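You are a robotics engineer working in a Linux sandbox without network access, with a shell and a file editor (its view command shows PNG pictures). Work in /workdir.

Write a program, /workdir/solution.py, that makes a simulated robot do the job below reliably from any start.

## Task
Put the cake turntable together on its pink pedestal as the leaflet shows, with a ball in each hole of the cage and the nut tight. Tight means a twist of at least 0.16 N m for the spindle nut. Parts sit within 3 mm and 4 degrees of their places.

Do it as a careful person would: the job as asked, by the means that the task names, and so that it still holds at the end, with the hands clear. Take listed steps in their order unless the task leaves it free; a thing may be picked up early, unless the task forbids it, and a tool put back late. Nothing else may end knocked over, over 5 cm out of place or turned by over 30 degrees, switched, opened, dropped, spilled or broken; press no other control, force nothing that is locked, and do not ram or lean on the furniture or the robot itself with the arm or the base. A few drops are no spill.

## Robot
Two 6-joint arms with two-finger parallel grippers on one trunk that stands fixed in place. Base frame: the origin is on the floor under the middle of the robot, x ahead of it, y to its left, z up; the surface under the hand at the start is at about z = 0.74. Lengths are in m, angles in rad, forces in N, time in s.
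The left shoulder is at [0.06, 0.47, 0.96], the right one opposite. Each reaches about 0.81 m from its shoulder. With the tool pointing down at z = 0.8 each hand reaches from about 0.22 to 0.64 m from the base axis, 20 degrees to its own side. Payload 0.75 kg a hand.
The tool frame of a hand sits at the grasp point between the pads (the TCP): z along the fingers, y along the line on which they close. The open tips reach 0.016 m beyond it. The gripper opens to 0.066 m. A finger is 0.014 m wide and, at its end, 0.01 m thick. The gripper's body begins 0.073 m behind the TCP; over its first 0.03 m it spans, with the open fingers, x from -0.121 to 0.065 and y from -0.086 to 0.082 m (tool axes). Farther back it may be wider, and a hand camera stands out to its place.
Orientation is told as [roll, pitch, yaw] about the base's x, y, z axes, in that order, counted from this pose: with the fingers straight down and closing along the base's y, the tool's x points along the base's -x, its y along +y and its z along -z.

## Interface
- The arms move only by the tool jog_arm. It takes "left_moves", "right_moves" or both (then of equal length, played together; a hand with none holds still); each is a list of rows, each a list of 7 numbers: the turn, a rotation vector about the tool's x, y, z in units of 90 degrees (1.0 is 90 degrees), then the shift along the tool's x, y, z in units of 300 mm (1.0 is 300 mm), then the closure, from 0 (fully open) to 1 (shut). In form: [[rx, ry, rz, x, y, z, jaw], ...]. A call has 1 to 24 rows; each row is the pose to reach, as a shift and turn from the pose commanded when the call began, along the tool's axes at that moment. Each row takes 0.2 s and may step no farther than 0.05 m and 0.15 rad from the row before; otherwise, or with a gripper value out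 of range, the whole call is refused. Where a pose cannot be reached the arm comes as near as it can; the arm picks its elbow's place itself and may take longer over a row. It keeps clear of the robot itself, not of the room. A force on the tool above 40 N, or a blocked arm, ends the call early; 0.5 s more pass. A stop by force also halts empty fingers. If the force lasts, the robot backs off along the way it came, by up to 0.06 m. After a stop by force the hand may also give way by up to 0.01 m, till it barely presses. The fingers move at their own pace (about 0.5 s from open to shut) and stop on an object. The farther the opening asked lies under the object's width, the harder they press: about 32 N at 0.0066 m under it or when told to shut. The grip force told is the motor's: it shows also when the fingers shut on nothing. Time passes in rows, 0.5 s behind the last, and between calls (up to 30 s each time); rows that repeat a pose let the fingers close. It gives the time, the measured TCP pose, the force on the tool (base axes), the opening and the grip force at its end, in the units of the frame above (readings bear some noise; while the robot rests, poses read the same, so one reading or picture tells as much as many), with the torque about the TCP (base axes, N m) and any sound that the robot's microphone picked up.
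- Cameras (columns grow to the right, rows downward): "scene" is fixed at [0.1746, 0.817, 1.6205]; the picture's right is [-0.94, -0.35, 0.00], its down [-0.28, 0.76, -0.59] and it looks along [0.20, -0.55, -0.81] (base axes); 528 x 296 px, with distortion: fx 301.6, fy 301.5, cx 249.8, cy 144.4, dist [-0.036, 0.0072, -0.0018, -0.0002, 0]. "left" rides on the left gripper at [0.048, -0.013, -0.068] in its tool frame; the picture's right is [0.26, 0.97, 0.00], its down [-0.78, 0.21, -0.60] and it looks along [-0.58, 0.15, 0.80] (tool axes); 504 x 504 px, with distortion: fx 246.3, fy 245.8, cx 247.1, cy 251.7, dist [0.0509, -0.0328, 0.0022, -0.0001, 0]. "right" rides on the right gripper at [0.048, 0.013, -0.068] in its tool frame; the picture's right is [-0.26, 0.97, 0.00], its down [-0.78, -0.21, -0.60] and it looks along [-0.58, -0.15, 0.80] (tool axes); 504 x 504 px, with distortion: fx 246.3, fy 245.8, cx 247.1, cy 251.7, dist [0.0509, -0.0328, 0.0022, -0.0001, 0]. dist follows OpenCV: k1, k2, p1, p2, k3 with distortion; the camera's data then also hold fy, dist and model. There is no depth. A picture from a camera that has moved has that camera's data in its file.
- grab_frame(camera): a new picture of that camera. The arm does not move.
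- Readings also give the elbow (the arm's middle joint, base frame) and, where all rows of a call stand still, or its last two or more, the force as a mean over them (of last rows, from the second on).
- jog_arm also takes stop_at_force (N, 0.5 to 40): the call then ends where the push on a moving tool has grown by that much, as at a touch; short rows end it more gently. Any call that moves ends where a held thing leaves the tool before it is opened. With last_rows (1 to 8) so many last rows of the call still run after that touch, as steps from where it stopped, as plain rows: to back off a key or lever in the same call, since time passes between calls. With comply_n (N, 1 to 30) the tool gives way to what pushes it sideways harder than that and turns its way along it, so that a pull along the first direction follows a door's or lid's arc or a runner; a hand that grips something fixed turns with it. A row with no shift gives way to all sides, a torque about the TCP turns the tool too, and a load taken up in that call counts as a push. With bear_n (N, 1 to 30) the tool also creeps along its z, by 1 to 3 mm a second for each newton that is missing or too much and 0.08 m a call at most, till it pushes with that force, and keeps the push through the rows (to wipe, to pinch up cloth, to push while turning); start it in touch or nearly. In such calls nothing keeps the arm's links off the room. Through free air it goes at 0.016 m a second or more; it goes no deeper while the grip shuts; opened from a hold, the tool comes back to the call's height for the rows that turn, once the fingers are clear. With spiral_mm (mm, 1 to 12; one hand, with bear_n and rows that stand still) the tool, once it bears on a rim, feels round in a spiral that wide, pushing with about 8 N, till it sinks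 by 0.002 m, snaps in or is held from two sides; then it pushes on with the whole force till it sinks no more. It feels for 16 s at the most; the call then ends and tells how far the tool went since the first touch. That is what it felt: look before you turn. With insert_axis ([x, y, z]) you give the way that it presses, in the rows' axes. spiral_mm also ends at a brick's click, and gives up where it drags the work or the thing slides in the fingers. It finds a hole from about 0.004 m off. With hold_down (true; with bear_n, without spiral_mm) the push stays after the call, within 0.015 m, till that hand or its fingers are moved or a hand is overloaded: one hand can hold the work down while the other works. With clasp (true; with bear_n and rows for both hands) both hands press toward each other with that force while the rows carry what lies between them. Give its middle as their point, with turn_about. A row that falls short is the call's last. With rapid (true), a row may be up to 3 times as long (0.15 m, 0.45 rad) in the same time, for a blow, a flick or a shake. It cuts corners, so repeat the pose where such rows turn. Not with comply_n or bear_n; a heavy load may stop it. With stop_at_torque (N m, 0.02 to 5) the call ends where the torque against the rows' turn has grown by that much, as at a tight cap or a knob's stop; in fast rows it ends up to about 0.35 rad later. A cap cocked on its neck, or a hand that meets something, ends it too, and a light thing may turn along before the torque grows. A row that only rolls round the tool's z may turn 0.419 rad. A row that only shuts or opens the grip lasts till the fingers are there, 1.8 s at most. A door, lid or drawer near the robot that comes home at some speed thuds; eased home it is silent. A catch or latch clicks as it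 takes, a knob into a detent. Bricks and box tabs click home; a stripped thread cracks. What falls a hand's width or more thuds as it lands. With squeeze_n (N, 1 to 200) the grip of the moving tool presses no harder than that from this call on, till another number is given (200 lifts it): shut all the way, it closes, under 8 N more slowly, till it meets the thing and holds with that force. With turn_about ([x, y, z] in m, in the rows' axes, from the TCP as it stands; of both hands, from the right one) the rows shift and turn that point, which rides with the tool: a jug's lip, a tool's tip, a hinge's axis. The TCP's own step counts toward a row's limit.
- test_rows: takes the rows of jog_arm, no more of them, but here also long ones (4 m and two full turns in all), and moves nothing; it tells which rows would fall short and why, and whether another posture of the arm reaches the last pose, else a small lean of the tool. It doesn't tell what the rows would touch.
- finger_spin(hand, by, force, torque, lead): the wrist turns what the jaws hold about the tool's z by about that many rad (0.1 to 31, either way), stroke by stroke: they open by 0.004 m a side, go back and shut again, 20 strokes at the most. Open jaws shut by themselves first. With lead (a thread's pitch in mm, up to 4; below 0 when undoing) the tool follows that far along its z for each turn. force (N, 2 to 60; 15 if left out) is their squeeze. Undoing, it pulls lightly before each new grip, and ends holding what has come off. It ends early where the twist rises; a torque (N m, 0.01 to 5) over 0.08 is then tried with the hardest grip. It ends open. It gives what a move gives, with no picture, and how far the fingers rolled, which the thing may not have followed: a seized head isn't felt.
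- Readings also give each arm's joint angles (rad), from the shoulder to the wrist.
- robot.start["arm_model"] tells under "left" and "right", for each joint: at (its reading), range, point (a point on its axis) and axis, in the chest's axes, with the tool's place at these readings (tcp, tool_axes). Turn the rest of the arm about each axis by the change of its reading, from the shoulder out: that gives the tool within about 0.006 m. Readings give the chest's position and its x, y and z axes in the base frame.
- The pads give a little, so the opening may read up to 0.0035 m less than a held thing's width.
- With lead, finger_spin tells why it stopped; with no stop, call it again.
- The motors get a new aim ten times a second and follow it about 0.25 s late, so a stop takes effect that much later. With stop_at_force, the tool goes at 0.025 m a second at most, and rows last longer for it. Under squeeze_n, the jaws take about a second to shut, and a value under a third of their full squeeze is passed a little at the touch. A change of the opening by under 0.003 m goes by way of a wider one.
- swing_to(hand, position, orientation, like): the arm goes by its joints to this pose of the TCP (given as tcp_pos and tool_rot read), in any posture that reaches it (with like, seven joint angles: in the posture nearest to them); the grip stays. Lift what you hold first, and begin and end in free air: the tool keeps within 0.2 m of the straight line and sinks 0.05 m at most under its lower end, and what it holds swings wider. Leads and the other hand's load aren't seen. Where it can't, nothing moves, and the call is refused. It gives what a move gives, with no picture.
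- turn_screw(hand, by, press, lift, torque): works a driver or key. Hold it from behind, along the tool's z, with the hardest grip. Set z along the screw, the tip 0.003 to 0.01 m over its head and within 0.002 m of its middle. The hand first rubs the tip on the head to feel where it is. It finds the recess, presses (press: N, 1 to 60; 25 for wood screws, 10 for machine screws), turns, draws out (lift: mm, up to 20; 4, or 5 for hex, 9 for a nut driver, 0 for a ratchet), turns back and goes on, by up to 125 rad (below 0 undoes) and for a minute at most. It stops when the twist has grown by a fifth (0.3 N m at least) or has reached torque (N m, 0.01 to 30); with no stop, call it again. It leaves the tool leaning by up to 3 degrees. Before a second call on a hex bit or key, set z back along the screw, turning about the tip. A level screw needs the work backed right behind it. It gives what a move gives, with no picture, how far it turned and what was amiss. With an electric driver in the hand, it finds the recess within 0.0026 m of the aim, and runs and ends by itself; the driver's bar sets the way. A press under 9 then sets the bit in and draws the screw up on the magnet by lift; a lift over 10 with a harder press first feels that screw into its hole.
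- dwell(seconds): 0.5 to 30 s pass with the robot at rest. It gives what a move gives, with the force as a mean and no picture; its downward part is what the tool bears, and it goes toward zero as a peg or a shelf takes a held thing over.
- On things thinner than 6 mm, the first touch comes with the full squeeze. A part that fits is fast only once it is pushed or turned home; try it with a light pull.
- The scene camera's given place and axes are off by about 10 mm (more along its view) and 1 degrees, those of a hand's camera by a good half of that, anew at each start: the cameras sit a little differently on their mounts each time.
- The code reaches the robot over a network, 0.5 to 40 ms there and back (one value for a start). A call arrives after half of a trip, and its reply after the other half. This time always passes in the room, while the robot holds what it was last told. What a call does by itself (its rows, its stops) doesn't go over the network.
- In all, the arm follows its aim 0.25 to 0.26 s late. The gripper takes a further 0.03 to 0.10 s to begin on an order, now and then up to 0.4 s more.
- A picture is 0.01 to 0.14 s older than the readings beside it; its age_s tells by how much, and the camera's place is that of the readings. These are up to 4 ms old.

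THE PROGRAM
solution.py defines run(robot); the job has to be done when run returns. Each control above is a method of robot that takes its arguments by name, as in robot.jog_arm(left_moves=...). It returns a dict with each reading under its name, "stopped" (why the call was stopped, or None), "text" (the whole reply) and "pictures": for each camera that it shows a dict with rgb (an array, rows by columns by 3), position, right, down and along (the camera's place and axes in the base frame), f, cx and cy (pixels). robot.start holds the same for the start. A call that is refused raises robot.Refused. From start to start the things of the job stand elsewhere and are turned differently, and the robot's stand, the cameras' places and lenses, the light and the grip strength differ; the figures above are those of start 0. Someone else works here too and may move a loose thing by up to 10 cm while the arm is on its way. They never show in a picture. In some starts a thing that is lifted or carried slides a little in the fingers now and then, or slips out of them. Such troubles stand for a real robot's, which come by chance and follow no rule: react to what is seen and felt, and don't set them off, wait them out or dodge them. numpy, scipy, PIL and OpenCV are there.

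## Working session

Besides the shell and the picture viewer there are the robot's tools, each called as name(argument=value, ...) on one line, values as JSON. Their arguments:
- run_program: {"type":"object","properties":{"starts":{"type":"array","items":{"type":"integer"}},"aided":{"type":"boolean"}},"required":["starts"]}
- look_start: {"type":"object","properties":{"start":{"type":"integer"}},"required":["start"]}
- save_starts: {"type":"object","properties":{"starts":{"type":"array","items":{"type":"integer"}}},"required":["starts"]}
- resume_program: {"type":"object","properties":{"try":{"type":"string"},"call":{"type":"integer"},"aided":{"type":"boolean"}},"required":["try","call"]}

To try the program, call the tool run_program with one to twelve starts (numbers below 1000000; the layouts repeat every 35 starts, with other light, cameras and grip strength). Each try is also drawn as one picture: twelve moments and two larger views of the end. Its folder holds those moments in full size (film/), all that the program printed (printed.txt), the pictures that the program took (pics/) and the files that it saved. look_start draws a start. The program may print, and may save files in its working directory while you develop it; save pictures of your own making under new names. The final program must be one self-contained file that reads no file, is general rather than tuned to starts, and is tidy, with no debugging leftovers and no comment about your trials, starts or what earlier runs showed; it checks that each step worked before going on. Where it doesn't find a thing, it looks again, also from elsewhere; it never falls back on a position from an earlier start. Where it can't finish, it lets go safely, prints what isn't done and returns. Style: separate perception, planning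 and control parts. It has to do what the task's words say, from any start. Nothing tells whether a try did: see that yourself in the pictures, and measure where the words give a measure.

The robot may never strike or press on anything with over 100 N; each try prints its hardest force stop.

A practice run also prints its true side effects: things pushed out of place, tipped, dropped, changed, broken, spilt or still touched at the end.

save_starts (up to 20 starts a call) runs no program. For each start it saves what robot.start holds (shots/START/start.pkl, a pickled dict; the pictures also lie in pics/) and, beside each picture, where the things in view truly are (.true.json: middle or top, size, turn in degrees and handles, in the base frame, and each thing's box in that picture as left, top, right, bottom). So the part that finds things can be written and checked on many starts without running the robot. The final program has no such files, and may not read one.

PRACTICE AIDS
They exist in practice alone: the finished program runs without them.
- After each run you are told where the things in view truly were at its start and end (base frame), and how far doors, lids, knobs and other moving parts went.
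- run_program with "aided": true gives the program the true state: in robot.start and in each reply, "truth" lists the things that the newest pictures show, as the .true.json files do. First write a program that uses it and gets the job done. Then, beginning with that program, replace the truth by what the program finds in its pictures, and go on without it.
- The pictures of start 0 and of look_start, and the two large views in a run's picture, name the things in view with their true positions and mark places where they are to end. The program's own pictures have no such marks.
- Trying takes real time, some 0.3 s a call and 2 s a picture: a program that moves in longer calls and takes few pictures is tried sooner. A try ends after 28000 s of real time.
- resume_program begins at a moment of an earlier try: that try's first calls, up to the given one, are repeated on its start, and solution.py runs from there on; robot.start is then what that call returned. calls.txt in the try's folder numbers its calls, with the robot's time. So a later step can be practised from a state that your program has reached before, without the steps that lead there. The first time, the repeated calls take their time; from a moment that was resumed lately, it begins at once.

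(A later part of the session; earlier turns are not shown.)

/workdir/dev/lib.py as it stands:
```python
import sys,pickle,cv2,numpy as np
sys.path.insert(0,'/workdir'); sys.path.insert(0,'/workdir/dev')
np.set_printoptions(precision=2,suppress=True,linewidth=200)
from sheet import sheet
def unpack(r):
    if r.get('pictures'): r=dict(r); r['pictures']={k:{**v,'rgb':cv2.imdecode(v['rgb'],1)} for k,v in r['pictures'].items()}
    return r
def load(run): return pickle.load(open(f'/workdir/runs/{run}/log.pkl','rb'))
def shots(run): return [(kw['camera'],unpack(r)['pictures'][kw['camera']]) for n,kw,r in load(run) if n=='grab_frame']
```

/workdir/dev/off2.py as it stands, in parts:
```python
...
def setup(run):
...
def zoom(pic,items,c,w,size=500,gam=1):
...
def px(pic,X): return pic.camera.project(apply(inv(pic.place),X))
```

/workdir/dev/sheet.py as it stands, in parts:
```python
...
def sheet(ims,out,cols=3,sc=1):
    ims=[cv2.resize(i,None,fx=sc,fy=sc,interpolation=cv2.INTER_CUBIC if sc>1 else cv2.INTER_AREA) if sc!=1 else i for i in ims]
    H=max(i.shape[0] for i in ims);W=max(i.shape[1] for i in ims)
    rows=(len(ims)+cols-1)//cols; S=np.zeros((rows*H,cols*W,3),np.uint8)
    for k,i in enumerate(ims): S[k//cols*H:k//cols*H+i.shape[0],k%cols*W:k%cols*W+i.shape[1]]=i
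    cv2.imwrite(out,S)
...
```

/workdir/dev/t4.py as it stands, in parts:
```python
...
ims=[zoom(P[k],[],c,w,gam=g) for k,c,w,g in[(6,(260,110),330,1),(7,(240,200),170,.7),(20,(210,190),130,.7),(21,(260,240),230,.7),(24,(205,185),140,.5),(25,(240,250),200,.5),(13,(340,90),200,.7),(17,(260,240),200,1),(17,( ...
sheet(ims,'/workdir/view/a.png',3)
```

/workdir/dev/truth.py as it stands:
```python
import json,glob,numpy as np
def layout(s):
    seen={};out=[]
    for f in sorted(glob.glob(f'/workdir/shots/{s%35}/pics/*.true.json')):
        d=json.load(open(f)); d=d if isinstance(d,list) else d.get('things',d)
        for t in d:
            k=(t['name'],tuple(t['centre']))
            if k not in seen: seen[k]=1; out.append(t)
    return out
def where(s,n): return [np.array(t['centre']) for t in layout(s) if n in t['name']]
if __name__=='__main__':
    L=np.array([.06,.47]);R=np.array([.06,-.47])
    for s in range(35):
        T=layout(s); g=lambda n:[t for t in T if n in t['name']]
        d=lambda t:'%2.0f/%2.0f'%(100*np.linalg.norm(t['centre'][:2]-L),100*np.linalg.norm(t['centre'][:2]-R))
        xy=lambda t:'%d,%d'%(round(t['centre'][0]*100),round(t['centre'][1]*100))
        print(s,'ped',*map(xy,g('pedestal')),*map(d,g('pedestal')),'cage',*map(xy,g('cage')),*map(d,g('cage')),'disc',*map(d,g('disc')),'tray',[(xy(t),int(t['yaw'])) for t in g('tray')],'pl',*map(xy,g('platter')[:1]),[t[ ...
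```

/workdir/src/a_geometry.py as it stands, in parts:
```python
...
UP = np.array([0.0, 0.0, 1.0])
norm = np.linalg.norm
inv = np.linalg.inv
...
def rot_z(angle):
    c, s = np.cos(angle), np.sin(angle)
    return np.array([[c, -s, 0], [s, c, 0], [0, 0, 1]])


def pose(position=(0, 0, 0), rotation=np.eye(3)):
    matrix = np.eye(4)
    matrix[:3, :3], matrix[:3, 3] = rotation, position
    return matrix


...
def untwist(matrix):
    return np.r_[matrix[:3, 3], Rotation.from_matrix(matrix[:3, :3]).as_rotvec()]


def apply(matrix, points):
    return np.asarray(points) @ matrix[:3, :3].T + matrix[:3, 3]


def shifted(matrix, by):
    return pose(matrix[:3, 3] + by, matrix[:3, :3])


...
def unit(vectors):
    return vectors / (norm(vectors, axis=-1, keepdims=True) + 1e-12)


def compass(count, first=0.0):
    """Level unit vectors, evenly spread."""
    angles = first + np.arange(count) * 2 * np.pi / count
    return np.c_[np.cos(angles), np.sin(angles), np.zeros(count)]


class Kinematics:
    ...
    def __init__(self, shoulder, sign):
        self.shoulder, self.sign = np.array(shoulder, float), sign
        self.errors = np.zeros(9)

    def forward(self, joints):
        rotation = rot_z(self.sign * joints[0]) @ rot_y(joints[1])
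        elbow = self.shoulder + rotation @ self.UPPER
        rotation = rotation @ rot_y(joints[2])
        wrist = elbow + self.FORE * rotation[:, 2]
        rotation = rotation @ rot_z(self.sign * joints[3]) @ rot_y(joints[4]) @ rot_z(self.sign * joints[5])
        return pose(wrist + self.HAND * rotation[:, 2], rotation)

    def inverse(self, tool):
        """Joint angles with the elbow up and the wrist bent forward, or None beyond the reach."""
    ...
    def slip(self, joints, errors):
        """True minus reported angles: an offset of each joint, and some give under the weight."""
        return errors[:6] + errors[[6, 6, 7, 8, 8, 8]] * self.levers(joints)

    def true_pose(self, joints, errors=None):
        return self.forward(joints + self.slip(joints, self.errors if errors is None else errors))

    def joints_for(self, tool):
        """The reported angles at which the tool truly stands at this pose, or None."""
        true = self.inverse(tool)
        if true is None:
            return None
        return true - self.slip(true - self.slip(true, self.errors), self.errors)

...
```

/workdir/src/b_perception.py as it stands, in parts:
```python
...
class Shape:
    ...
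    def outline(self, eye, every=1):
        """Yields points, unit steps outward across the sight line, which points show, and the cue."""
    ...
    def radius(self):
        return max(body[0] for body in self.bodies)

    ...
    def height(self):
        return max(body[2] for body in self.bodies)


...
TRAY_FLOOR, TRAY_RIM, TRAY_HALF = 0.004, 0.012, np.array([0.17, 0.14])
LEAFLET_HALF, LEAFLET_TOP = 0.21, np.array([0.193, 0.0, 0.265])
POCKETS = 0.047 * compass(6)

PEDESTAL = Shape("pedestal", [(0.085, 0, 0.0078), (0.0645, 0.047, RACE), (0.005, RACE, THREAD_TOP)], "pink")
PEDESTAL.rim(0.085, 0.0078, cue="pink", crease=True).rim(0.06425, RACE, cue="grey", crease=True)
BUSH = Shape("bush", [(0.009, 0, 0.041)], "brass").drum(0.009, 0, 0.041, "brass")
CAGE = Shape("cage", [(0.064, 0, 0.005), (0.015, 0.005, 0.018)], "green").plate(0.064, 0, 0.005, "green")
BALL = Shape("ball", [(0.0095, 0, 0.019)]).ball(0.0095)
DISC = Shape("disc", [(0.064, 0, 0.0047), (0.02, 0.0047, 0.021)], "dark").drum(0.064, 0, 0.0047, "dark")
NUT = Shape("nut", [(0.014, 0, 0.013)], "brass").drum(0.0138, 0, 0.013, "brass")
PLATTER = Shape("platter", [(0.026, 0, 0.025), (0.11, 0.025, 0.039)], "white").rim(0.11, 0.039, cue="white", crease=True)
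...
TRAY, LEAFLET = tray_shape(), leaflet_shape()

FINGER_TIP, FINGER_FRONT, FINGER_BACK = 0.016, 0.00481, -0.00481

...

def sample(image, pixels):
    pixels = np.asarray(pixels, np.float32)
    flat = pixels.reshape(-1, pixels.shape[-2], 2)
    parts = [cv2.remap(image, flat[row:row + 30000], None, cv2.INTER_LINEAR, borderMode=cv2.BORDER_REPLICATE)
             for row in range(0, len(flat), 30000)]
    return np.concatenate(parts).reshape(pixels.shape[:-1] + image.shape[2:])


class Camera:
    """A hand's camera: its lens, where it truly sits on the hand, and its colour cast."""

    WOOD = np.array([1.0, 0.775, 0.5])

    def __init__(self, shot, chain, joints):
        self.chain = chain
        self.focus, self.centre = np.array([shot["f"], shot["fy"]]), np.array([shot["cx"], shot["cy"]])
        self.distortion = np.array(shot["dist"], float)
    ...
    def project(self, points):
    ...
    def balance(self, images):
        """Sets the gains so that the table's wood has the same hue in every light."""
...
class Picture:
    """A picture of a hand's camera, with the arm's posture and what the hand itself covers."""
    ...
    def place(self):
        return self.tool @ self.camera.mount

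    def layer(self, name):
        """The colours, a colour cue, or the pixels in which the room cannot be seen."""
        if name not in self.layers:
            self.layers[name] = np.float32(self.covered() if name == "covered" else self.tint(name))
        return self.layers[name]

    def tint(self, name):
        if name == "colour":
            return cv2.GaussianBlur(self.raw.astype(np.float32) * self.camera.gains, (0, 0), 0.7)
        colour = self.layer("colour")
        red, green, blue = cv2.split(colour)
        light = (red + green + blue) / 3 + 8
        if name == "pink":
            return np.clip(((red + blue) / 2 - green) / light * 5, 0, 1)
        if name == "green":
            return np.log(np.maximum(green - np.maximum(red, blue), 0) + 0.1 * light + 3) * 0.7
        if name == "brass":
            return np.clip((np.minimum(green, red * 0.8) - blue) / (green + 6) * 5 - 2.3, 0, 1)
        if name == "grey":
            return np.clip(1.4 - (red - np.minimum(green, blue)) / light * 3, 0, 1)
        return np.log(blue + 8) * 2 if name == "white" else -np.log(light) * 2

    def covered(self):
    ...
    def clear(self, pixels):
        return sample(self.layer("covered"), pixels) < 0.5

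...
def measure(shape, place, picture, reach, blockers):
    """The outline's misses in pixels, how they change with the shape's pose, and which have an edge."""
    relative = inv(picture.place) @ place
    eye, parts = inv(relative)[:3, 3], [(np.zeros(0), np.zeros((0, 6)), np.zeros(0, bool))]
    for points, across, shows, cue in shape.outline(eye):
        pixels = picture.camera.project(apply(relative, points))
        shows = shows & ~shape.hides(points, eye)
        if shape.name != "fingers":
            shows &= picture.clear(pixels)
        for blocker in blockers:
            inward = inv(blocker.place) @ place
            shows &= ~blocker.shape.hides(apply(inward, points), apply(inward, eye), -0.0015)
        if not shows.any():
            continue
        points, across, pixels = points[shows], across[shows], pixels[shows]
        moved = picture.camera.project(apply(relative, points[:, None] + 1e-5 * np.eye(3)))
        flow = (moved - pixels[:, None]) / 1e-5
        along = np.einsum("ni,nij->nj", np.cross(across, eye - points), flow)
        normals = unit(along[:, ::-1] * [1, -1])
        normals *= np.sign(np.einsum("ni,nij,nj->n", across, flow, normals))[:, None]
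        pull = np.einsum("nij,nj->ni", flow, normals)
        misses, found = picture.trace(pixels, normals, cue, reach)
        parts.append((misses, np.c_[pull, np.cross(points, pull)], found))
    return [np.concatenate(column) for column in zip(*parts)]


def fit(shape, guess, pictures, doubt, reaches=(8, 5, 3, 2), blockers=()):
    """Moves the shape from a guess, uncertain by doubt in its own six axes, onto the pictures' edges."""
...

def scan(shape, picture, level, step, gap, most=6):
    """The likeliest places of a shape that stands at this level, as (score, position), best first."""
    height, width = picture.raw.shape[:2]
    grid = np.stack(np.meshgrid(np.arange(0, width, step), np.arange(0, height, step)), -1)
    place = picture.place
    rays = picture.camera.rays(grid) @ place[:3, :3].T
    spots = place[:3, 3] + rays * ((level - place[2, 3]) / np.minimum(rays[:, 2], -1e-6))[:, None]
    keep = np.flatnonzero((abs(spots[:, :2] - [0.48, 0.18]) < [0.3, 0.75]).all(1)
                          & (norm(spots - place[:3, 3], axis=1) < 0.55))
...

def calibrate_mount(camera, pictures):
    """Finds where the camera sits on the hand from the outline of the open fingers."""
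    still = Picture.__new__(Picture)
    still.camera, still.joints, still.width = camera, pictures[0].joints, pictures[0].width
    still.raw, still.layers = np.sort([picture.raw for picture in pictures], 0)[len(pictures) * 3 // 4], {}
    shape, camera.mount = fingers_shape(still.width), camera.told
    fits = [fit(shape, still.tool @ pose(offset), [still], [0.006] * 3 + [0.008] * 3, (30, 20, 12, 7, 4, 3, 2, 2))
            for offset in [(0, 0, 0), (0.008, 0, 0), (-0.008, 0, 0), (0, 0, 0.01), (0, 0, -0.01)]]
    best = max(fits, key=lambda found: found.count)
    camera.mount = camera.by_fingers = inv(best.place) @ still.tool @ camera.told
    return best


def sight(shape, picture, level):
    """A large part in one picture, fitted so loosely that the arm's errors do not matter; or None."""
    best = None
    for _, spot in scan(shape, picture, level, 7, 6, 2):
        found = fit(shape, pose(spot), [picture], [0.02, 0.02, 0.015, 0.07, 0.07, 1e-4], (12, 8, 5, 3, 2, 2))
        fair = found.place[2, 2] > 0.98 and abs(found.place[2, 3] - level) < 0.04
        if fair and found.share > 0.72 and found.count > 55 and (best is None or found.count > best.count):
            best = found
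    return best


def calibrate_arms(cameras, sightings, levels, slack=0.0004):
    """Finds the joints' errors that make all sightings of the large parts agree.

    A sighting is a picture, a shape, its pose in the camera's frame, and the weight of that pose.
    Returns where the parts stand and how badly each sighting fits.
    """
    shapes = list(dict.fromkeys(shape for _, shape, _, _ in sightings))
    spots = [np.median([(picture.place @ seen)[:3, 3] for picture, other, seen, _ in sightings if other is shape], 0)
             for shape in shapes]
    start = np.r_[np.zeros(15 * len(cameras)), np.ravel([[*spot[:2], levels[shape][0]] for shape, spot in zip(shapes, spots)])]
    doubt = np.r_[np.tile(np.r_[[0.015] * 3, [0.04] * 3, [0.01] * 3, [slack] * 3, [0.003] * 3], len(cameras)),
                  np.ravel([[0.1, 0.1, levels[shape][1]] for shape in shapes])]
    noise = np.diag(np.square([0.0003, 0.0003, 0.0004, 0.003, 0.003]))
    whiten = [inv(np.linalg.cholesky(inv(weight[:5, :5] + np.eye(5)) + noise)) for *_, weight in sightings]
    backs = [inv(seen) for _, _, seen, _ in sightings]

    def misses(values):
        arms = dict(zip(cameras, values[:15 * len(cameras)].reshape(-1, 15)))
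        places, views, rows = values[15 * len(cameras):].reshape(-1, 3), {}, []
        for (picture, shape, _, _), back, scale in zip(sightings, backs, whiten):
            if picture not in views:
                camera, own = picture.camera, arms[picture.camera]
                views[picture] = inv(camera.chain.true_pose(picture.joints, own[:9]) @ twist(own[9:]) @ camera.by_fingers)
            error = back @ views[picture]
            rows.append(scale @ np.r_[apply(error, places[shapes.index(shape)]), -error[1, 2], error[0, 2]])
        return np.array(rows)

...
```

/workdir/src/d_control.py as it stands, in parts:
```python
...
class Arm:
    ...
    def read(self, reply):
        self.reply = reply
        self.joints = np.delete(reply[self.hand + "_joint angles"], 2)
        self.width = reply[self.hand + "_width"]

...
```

```bash
cd /workdir; python3 - <<'E'
s=open('src/a_geometry.py').read()
s=s.replace("self.errors = np.zeros(9)","self.errors = np.zeros(12)  # six joint offsets, three kinds of give, a shift of the shoulder")
s=s.replace('''        return self.forward(joints + self.slip(joints, self.errors if errors is None else errors))
''','''        errors = self.errors if errors is None else errors
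        return shifted(self.forward(joints + self.slip(joints, errors)), errors[9:12])
''')
s=s.replace("true = self.inverse(tool)\n","true = self.inverse(shifted(tool, -self.errors[9:]))\n")
open('src/a_geometry.py','w').write(s)
s=open('src/b_perception.py').read()
s=s.replace("FINGER_TIP, FINGER_FRONT, FINGER_BACK = 0.016, 0.00481, -0.00481","FINGER_TIP, FINGER_FRONT, FINGER_BACK = 0.0152, 0.008, -0.0016")
s=s.replace("15 * len(cameras)","size").replace("reshape(-1, 15)","reshape(-1, 18)").replace("own[:9]","own[:12]").replace("own[9:]","own[12:]")
s=s.replace("    shapes = list(dict","    size = 18 * len(cameras)\n    shapes = list(dict")
s=s.replace("np.r_[[0.015] * 3, [0.04] * 3, [0.01] * 3, [slack] * 3, [0.003] * 3]","np.repeat([0.01, 0.045, 0.003, 0.005, slack, 0.002], 3)")
s=s.replace("slack=0.0004","slack=0.0006")
open('src/b_perception.py','w').write(s)
E
cat > dev/t3.py <<'E'
from off2 import *
LV={PEDESTAL:(.74,.0003),CAGE:(.744,.001),DISC:(.744,.001),PLATTER:(.757,.02)}; N={s.name:s for s in LV}; out={}
for s,S0 in pickle.load(open('/tmp/sight.pkl','rb')).items():
    cams,P=setup(f'011_start{s}')
    for h,c in cams.items():
        ps=[p for p in P if p.hand==h]; c.balance([p.raw for p in ps]); calibrate_mount(c,ps[:4])
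    S=[(P[k],N[n],T,W) for k,n,T,W,_,_ in S0]; t=time.time()
    pl,bad=calibrate_arms(list(cams.values()),S,LV)
    print(s,round(time.time()-t,1),{sh.name:(np.round((v[:2]-where(s,sh.name)[0][:2])*1e3,1).tolist(),round(v[2],4)) for sh,v in pl.items()})
    for h,c in cams.items(): print('  ',h,c.chain.errors[:9]*57.3,c.chain.errors[9:]*1e3,'mount',untwist(c.mount@inv(c.by_fingers))*1e3)
    print('  ',' '.join(f'{k}{n[:2]}:{b:.0f}' for (k,n,*_),b in zip(S0,bad) if b>3.5))
    out[s]=({h:(c.chain.errors,c.mount,c.gains) for h,c in cams.items()},{sh.name:v for sh,v in pl.items()})
pickle.dump(out,open('/tmp/cal.pkl','wb'))
E
cat >> dev/off2.py <<'E'
def calibrated(s):
    cal,pl=pickle.load(open('/tmp/cal.pkl','rb'))[s]; cams,P=setup(f'011_start{s}')
    for h,c in cams.items(): c.chain.errors,c.mount,c.gains=cal[h]; c.by_fingers=c.mount
    A=np.array([where(s,n)[0][:2] for n in pl]); B=np.array([v[:2] for v in pl.values()]); a,b=A-A.mean(0),B-B.mean(0)
    th=np.arctan2((a[:,0]*b[:,1]-a[:,1]*b[:,0]).sum(),(a*b).sum()); R=rot_z(th); G=pose(np.r_[B.mean(0),0]-R@np.r_[A.mean(0),0],R)
    return cams,P,pl,G
E
cat > dev/t6.py <<'E'
from off2 import *
ims=[]
for s in(0,2,6,17,31):
    cams,P,pl,G=calibrated(s)
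    for n,h in(('steel',.0095),('nut',.0065),('bush',.0205)):
        cnt=0
        for c in where(s,n):
            c=apply(G,c)
            for p in P[::2]:
                u=px(p,c[None]); d=norm(p.place[:3,3]-c)
                if p.clear(u[None])[0,0] and d<.4 and cnt<{'steel':12,'nut':4,'bush':4}[n]:
                    sh={'steel':BALL,'nut':NUT,'bush':BUSH}[n]; im=zoom(p,[],u[0],50,75); cnt+=1
                    p2=Picture.__new__(Picture); p2.__dict__.update(p.__dict__); p2.raw=np.uint8(np.repeat(p.layer('brass')[...,None],3,2)*255)
                    ims.append(im if n=='steel' else np.vstack([im,zoom(p2,[],u[0],50,75)]))
sheet(ims,'/workdir/view/a.png',20)
E
export OMP_NUM_THREADS=1 OPENBLAS_NUM_THREADS=1; python3 dev/t3.py | sed 's/np.float64//g; s/array//g'; python3 dev/t6.py
```

```text
0 3.6 {'pedestal': ([6.1, 0.4], (0.7399)), 'cage': ([7.7, 1.5], (0.7457)), 'disc': ([8.2, 2.0], (0.7435)), 'platter': ([3.5, 2.4], (0.7685))}
   left [ 0.57  0.51 -0.05 -3.34 -0.58 -0.44 -0.11 -0.1  -0.12] [ 1.81 -3.87  0.89] mount [-0.26  0.44  0.33 -0.68  2.3   0.02]
   right [ 0.97  0.2  -0.21 -2.91 -2.65 -3.35  0.01 -0.04  0.05] [-1.93  3.78 -1.71] mount [-0.09 -0.45 -0.06  0.02 -1.24 -0.12]
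   2pe:4 7pe:7 20di:408
2 3.5 {'cage': ([-0.2, -6.6], (0.746)), 'disc': ([0.4, -8.1], (0.7433)), 'pedestal': ([2.9, -7.0], (0.7399)), 'platter': ([5.7, -6.6], (0.7456))}
   left [-0.22 -0.18  0.36  2.38 -0.8  -4.65 -0.01  0.01 -0.08] [ 3.9  -1.01  0.76] mount [ 1.44 -0.41  0.18 -1.17  3.76  0.16]
   right [ 0.65 -0.01  0.09 -4.02  0.33  2.6  -0.02 -0.   -0.08] [-3.95  1.17 -3.15] mount [-0.37 -0.    0.15  0.77 -0.79  0.09]
   9pe:5 18ca:4 19pe:8 20di:383
6 2.0 {'pedestal': ([2.3, -8.5], (0.74)), 'disc': ([-0.4, -9.7], (0.7432)), 'platter': ([4.2, -9.0], (0.7708)), 'cage': ([-0.5, -7.5], (0.7453))}
   left [-0.43 -0.08 -0.53  3.65 -0.73 -0.8   0.06 -0.06  0.05] [ 1.11 -1.09 -1.1 ] mount [ 0.62  0.38 -0.04 -0.67  3.9   0.03]
   right [-0.16  0.17 -0.06 -2.88  1.17  1.31  0.09  0.02  0.12] [-1.12  1.34 -1.22] mount [-0.63 -0.58 -0.07  3.49  0.72  0.05]
   2pe:7 15ca:4 19pe:7 20ca:5
17 3.5 {'pedestal': ([-1.3, -0.9], (0.74)), 'platter': ([-0.0, -0.7], (0.7705)), 'cage': ([-1.6, -1.4], (0.7452)), 'disc': ([-1.1, -1.9], (0.7432))}
   left [-0.08  0.07  0.06  0.6  -0.1  -0.99 -0.11 -0.02  0.11] [ 0.35  0.31 -1.4 ] mount [ 0.42  0.24 -0.15  0.49  3.81  0.03]
   right [ 0.    0.25 -0.21 -0.38  0.91 -0.34 -0.04 -0.04  0.01] [-0.34 -0.27 -0.89] mount [-0.69 -0.13 -0.03 -0.02 -0.17 -0.01]
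   8ca:7 15ca:4 15di:465 18ca:5 19pe:5 22pe:4
31 3.8 {'pedestal': ([-5.1, 3.6], (0.7399)), 'cage': ([-2.5, 2.2], (0.7455)), 'disc': ([-1.9, 3.3], (0.7434)), 'platter': ([-7.0, 4.2], (0.7694))}
   left [-0.37  0.25  0.21 -0.57  2.01 -4.22 -0.02  0.02  0.01] [ 1.31 -0.56  2.65] mount [-0.26 -0.27  0.01 -1.38 -2.03  0.15]
   right [-0.1   0.14 -0.16  0.65  0.25 -0.31 -0.04  0.01  0.06] [-1.24  0.48 -0.75] mount [ 0.11  0.6  -0.09 -1.78  1.   -0.01]
   7ca:8 20di:408
```

View /workdir/view/a.png

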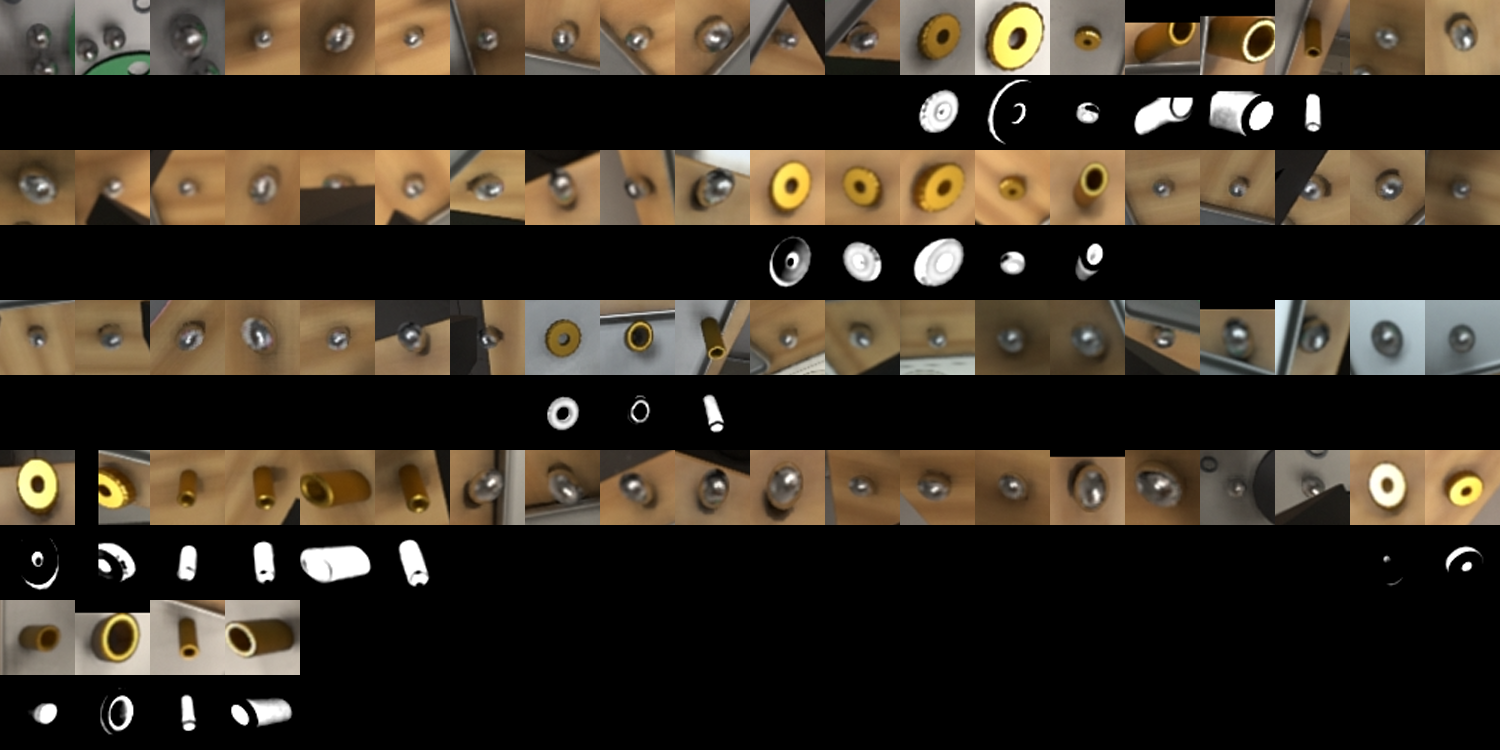

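```bash
cd /workdir; python3 - <<'E'
s=open('src/b_perception.py').read()
a=s.index("def scan("); b=s.index("def calibrate_mount")
s=s[:a]+'''def outline_likeness(shape, picture, spots):
    """For each spot: how well the colours on both sides of the outline fit, and how much of it shows."""
    place = picture.place
    eyes = np.float32(place[:3, 3] - spots)
    total, seen, whole = np.zeros((3, len(spots)))
    for points, across, shows, cue in shape.outline(eyes, 2):
        sight, offset = points - eyes[:, None], across * (0.0025 if shape.radius < 0.03 else 0.007)
        inner, outer = (picture.camera.project((sight + way * offset) @ place[:3, :3]) for way in (-1, 1))
        clear = shows & picture.clear(inner) & picture.clear(outer)
        if cue:
            contrast = sample(picture.layer(cue), inner) - sample(picture.layer(cue), outer)
            total += (np.clip(contrast / 0.7, -1, 1) * clear).sum(1)
            seen, whole = seen + clear.sum(1), whole + shows.sum(1)
    return total / np.maximum(seen, 1), seen / np.maximum(whole, 1)


def ball_likeness(shape, picture, spots):
    """A steel ball mirrors its surroundings: a grey core with a glint, amid a calm background."""
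    sight = apply(inv(picture.place), spots + shape.sphere * UP)
    level = unit(np.cross(sight, [0, 1, 0]))
    middle = picture.camera.project(sight)
    axes = [picture.camera.project(sight + shape.sphere * way) - middle for way in (level, np.cross(unit(sight), level))]
    pattern = np.vstack([0 * compass(1), 0.25 * compass(6), 0.5 * compass(11), 0.8 * compass(12), 1.45 * compass(12)])
    pixels = middle[:, None] + pattern[:, :1] * axes[0][:, None] + pattern[:, 1:2] * axes[1][:, None]
    light = sample(picture.layer("light"), pixels)
    core, rim, around = np.sort(light[:, :18]), light[:, 18:30], light[:, 30:]
    ground = np.median(around, 1, keepdims=True)
    glint = core[:, -2:].mean(1) - np.maximum(core[:, :9].mean(1), np.sort(rim)[:, -4])
    shade = np.clip(ground[:, 0] - np.median(rim, 1), -0.3, 0.2)
    unrest = np.sort(abs(around - ground))[:, :9].mean(1)
    tinted = 1 - sample(picture.layer("grey"), pixels[:, :7]).mean(1)
    score = 1.4 * np.minimum(glint, 0.6) + shade - 2 * unrest - 0.6 * tinted
    return score, picture.clear(pixels).mean(1) ** 4


def search(shape, pictures, level, things=(), around=None, least=0.25):
    """Places where the pictures together show such a part, as (score, position), best first."""
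    step = 0.002 if shape.radius < 0.03 else 0.008
    low, high = WORK_AREA if around is None else (around[0][:2] - around[1], around[0][:2] + around[1])
    spots = np.stack(np.meshgrid(*map(np.arange, low, high, [step] * 2), level), -1).reshape(-1, 3)
    for thing in things:
        spots = spots[thing.distance(spots + 0.008 * UP, True) > 0.5 * min(shape.radius, 0.02)]
    total, weights = np.zeros((2, len(spots)))
    for picture in pictures:
        place, middles = picture.place, spots + shape.height / 2 * UP
        ranges = norm(middles - place[:3, 3], axis=1)
        pixels = picture.camera.project(apply(inv(place), middles))
        keep = np.flatnonzero((abs(pixels - picture.camera.centre) < 290).all(1) & (ranges < 0.52))
        if len(keep) and shape.radius < 0.03:
            keep = keep[picture.clear(pixels[None, keep])[0]]
        for thing in things:
            keep = keep[~thing.hides(middles[keep], place[:3, 3])]
        weight = 1 / np.maximum(ranges, 0.2) ** 2
        if len(keep) and shape.cue == "brass":
            near = sample(cv2.dilate(picture.layer("brass"), np.ones((15, 15))), pixels[None, keep])[0] > 0.5
            weights[keep[~near]] += weight[keep[~near]]
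            keep = keep[near]
        if len(keep):
            score, showing = (ball_likeness if shape.sphere else outline_likeness)(shape, picture, spots[keep])
            weight = weight[keep] * showing * (showing > 0.4)
            total[keep] += score * weight
            weights[keep] += weight
    scores, found = total / (weights + 2), []
    while len(found) < 12 and len(spots) and scores.max() > least:
        best = scores.argmax()
        found.append((scores[best], spots[best]))
        scores[norm(spots - spots[best], axis=1) < 1.7 * shape.radius] = -1
    return found


'''+s[b:]
s=s.replace("for _, spot in scan(shape, picture, level, 7, 6, 2):","for _, spot in search(shape, [picture], level)[:2]:")
s=s.replace('''        return np.log(blue + 8) * 2 if name == "white" else -np.log(light) * 2
''','''        if name == "white":
            return 2 * np.log(blue + 8)
        return np.log(light) * (-2 if name == "dark" else 1)
''')
s=s.replace('''            return np.clip((np.minimum(green, red * 0.8) - blue) / (green + 6) * 5 - 2.3, 0, 1)
''','''            glare = np.clip(np.minimum(np.minimum(red, green / self.camera.gains[1]) - 215, green - blue) / 20, 0, 1)
            return np.maximum(glare, np.clip((np.minimum(green, red * 0.85) - blue) / (green + 6) * 5 - 2.2, 0, 1))
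''')
s=s.replace("return max(body[0] for body in self.bodies)","return max((body[0] for body in self.bodies), default=0.15)").replace("return max(body[2] for body in self.bodies)","return max((body[2] for body in self.bodies), default=0.0)")
s=s.replace("POCKETS = 0.047 * compass(6)\n","POCKETS = 0.047 * compass(6)\nWORK_AREA = np.array([[0.2, -0.55], [0.78, 0.9]])\n")
s=s.replace('''def sample(image''','''@dataclass(eq=False)
class Thing:
    """Something in the room, and where it was last seen."""
    shape: Shape
    place: np.ndarray

    @property
    def spot(self):
        return self.place[:3, 3]

    def hides(self, points, eye):
        inward = inv(self.place)
        return self.shape.hides(apply(inward, points), apply(inward, eye), -0.0015)

    def distance(self, points, footprint=False):
        """How far the points are from it, or from the ground that it takes up."""
        x, y, z = np.moveaxis(apply(inv(self.place), points), -1, 0)
        if self.shape is LEAFLET:
            slope = unit(LEAFLET_TOP)
            return np.max([z * slope[0] - x * slope[2], abs(y) - LEAFLET_HALF, z - LEAFLET_TOP[2]], 0)
        if self.shape is TRAY:
            beyond = np.stack([abs(x), abs(y)], -1) - TRAY_HALF + 0.02
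            outside = norm(np.maximum(beyond, 0), axis=-1) + np.minimum(beyond.max(-1), 0) - 0.02
            rim = np.maximum(abs(outside + 0.004) - 0.004, z - TRAY_RIM)
            return rim if footprint else np.minimum(rim, np.maximum(outside, z - TRAY_FLOOR + 0.004))
        if footprint:
            return np.hypot(x, y) - (0.026 if self.shape is PLATTER else self.shape.radius)
        gaps = [(np.hypot(x, y) - radius, np.maximum(bottom - z, z - top)) for radius, bottom, top in self.shape.bodies]
        return np.min([np.hypot(*np.maximum(gap, 0)) + np.minimum(np.maximum(*gap), 0) for gap in gaps], 0)


def sample(image''')
s=s.replace('''            inward = inv(blocker.place) @ place
            shows &= ~blocker.shape.hides(apply(inward, points), apply(inward, eye), -0.0015)
''','''            shows &= ~blocker.hides(apply(place, points), apply(place, eye))
''')
open('src/b_perception.py','w').write(s)
E
cat > dev/t7.py <<'E'
from off2 import *
N={s.name:s for s in(PEDESTAL,CAGE,DISC,PLATTER)}
for s in(0,2,6,17,31):
    cams,P,pl,G=calibrated(s); P=P[:10]+P[15:]; t=time.time()
    th=[Thing(N[n],pose(v)) for n,v in pl.items()]; print('start',s)
    for sh,n,key in((LEAFLET,1,'leaflet'),(TRAY,2,'tray')):
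        c=search(sh,P,.74); o=[]
        for sc,spot in c[:n+1]:
            f=fit(sh,pose(spot),P,[.01,.01,1e-4,1e-4,1e-4,.05],(8,5,3,2),th); o.append((round(sc,2),apply(inv(G),f.place[:3,3])[:2].round(3).tolist(),round(f.share,2)))
            if len(o)<=n: th.append(Thing(sh,f.place))
        print(' ',key,o,[w[:2].tolist() for w in where(s,key)],round(time.time()-t,1))
    for sh,key in((BALL,'steel'),(NUT,'nut'),(BUSH,'bush')):
        W=np.array([apply(G,w) for w in where(s,key)]); c=search(sh,P,.742,th,least=.05); o=[]
        for sc,spot in c[:9 if sh is BALL else 3]:
            near=[p for p in P if norm(p.place[:3,3]-spot)<.42]
            f=fit(sh,pose(spot),near,[.003,.003,.003,1e-4,1e-4,1e-4],(3,2,2),th)
            d=norm(W[:,:2]-f.place[:2,3],axis=1).min()*1e3
            o.append(f'{sc:.2f}/{f.share:.2f}/'+(f'{d:.1f}mm z{(f.place[2,3]-.74)*1e3:.1f}' if d<15 else f'X{spot[:2]}'))
        print(' ',key,len(W),' | '.join(o),round(time.time()-t,1))
E
export OMP_NUM_THREADS=1 OPENBLAS_NUM_THREADS=1; python3 dev/t7.py | sed 's/np.float64//g; s/array//g'
```

```text
start 0
  leaflet [((0.75), [0.65, 0.261], (0.36)), ((0.45), [0.294, -0.176], (0.2))] [[0.742, 0.26]] 3.1
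  tray [((0.93), [0.46, -0.045], (0.55)), ((0.7), [0.46, 0.565], (0.6)), ((0.34), [0.637, -0.43], (0.1))] [[0.46, -0.045]] 6.3Traceback (most recent call last):
  File "/workdir/dev/t7.py", line 13, in <module>
    W=np.array([apply(G,w) for w in where(s,key)]); c=search(sh,P,.742,th,least=.05); o=[]
                                                      ~~~~~~^^^^^^^^^^^^^^^^^^^^^^^^
  File "<string>", line 547, in search
  File "<string>", line 428, in clear
  File "<string>", line 320, in sample
cv2.error: OpenCV(4.12.0) /io/opencv/modules/imgproc/src/imgwarp.cpp:1713: error: (-215:Assertion failed) dst.cols < SHRT_MAX && dst.rows < SHRT_MAX && src.cols < SHRT_MAX && src.rows < SHRT_MAX in function 'remap'
```

```bash
cd /workdir; python3 - <<'E'
s=open('src/b_perception.py').read()
a=s.index("def sample("); b=s.index("class Camera")
s=s[:a]+'''def sample(image, pixels):
    flat = np.asarray(pixels, np.float32).reshape(-1, 2)
    rows = np.concatenate([flat, np.zeros((256 - len(flat) % 256, 2), np.float32)]).reshape(-1, 256, 2)
    values = cv2.remap(image, rows, None, cv2.INTER_LINEAR, borderMode=cv2.BORDER_REPLICATE)
    return values.reshape(-1, *image.shape[2:])[:len(flat)].reshape(pixels.shape[:-1] + image.shape[2:])


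'''+s[b:]
s=s.replace("keep = keep[picture.clear(pixels[None, keep])[0]]","keep = keep[picture.clear(pixels[keep])]").replace("if len(keep) and shape.radius < 0.03:","if shape.radius < 0.03:").replace("pixels[None, keep])[0] > 0.5","pixels[keep]) > 0.5").replace('if len(keep) and shape.cue == "brass"','if shape.cue == "brass"')
open('src/b_perception.py','w').write(s)
E
export OMP_NUM_THREADS=1 OPENBLAS_NUM_THREADS=1; python3 dev/t7.py | sed 's/np.float64//g; s/array//g'
```

```text
start 0
  leaflet [((0.75), [0.65, 0.261], (0.36)), ((0.45), [0.294, -0.176], (0.2))] [[0.742, 0.26]] 3.1
  tray [((0.93), [0.46, -0.045], (0.55)), ((0.7), [0.46, 0.565], (0.6)), ((0.34), [0.637, -0.43], (0.1))] [[0.46, -0.045]] 6.2
  steel 6 0.86/0.79/1.1mm z3.8 | 0.83/0.68/0.2mm z3.3 | 0.80/0.90/0.9mm z3.6 | 0.76/0.81/1.9mm z3.8 | 0.58/0.65/0.7mm z1.0 | 0.55/0.53/4.9mm z0.6 | 0.47/0.23/X[ 0.62 -0.16] | 0.44/0.40/X[0.26 0.51] | 0.39/0.25/X[ 0.62 -0.04] 16.8
  nut 1 0.72/0.46/X[0.27 0.49] | 0.61/0.46/0.7mm z2.5 | 0.29/0.00/X[0.46 0.67] 18.4
  bush 1 0.67/0.46/3.1mm z6.7 | 0.53/0.08/X[0.34 0.49] | 0.26/0.17/X[0.28 0.48] 20.1
start 2
  leaflet [((0.79), [0.649, 0.309], (0.54)), ((0.56), [0.25, 0.127], (0.41))] [] 1.6
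  tray [((0.94), [0.458, 0.006], (0.51)), ((0.76), [0.455, 0.627], (0.74))] [[0.46, 0.005]] 3.6
  steel 6 0.83/0.56/1.6mm z1.6 | 0.70/0.70/0.5mm z2.5 | 0.67/0.43/5.8mm z2.9 | 0.60/0.57/1.9mm z6.1 | 0.55/0.44/2.4mm z0.9 | 0.47/0.66/1.2mm z1.9 | 0.33/0.30/X[ 0.61 -0.06] | 0.32/0.26/X[ 0.61 -0.11] | 0.29/0.46/X[ 0.61 -0.09] 12.0
  nut 1 0.76/0.53/1.6mm z-1.1 | 0.35/0.32/X[0.28 0.38] | 0.25/0.04/X[0.31 0.7 ] 13.8
  bush 1 0.61/0.70/0.6mm z0.1 | 0.45/0.24/X[0.32 0.19] | 0.23/0.06/X[0.32 0.49] 15.8
start 6
  leaflet [((0.75), [0.701, 0.109], (0.59)), ((0.65), [0.3, -0.206], (0.35))] [] 1.6
  tray [((0.9), [0.51, -0.195], (0.47)), ((0.58), [0.493, 0.426], (0.72)), ((0.3), [0.608, 0.796], (0.11))] [[0.51, -0.195]] 3.9
  steel 5 0.73/0.83/1.0mm z2.9 | 0.70/0.48/X[ 0.46 -0.39] | 0.66/0.57/0.8mm z2.0 | 0.61/0.60/2.2mm z1.4 | 0.59/0.48/2.6mm z2.0 | 0.57/0.51/2.8mm z-1.6 | 0.47/0.58/X[0.7  0.27] | 0.43/0.33/X[ 0.3  -0.44] | 0.42/0.47/X[ 0.66 -0.33] 10.6
  nut 1 0.53/0.48/2.3mm z4.9 | 0.25/0.04/X[0.27 0.41] | 0.13/0.07/X[0.35 0.34] 12.4
  bush 1 0.54/0.24/X[0.39 0.39] | 0.46/0.52/3.1mm z2.0 | 0.23/0.04/X[0.27 0.41] 14.2
start 17
  leaflet [((0.74), [0.65, 0.058], (0.57)), ((0.53), [0.251, 0.233], (0.43))] [[0.742, 0.06]] 1.8
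  tray [((0.88), [0.46, -0.245], (0.67)), ((0.68), [0.46, 0.365], (0.65)), ((0.28), [0.541, 0.745], (0.09))] [[0.46, 0.365], [0.46, -0.245]] 4.3
  steel 6 0.85/0.42/1.2mm z2.4 | 0.82/0.70/1.3mm z1.6 | 0.81/0.87/1.4mm z2.4 | 0.63/0.55/5.0mm z1.2 | 0.62/0.29/4.8mm z1.8 | 0.53/0.48/1.6mm z1.5 | 0.33/0.20/X[ 0.25 -0.49] | 0.32/0.72/X[ 0.5  -0.34] | 0.31/0.79/X[ 0.42 -0.34] 10.1
  nut 1 0.75/0.56/1.7mm z-0.1 | 0.41/0.23/X[0.54 0.03] | 0.25/0.13/X[0.26 0.63] 12.1
  bush 1 0.86/0.77/0.2mm z-0.6 | 0.52/0.23/X[0.27 0.31] | 0.20/0.14/X[0.27 0.63] 13.9
start 31
  leaflet [((0.77), [0.651, 0.262], (0.42)), ((0.51), [0.295, -0.12], (0.28))] [[0.742, 0.26]] 1.7
  tray [((0.93), [0.46, -0.045], (0.49)), ((0.8), [0.46, 0.566], (0.68)), ((0.37), [0.598, -0.431], (0.1))] [[0.46, -0.045]] 4.3
  steel 6 0.86/0.71/1.4mm z3.1 | 0.84/0.64/0.6mm z2.5 | 0.80/0.93/1.2mm z4.0 | 0.76/0.49/4.9mm z2.8 | 0.74/0.45/5.0mm z3.1 | 0.64/0.58/6.5mm z3.7 | 0.46/0.30/X[ 0.61 -0.17] | 0.38/0.34/X[ 0.61 -0.03] | 0.37/0.36/X[ 0.61 -0.05] 8.0
  nut 1 0.58/0.54/2.0mm z0.5 | 0.22/0.06/X[0.31 0.45] | 0.20/0.00/X[0.63 0.59] 10.3
  bush 1 0.41/0.24/X[0.28 0.33] | 0.25/0.27/0.9mm z0.8 | 0.18/0.10/X[0.29 0.34] 12.2
```

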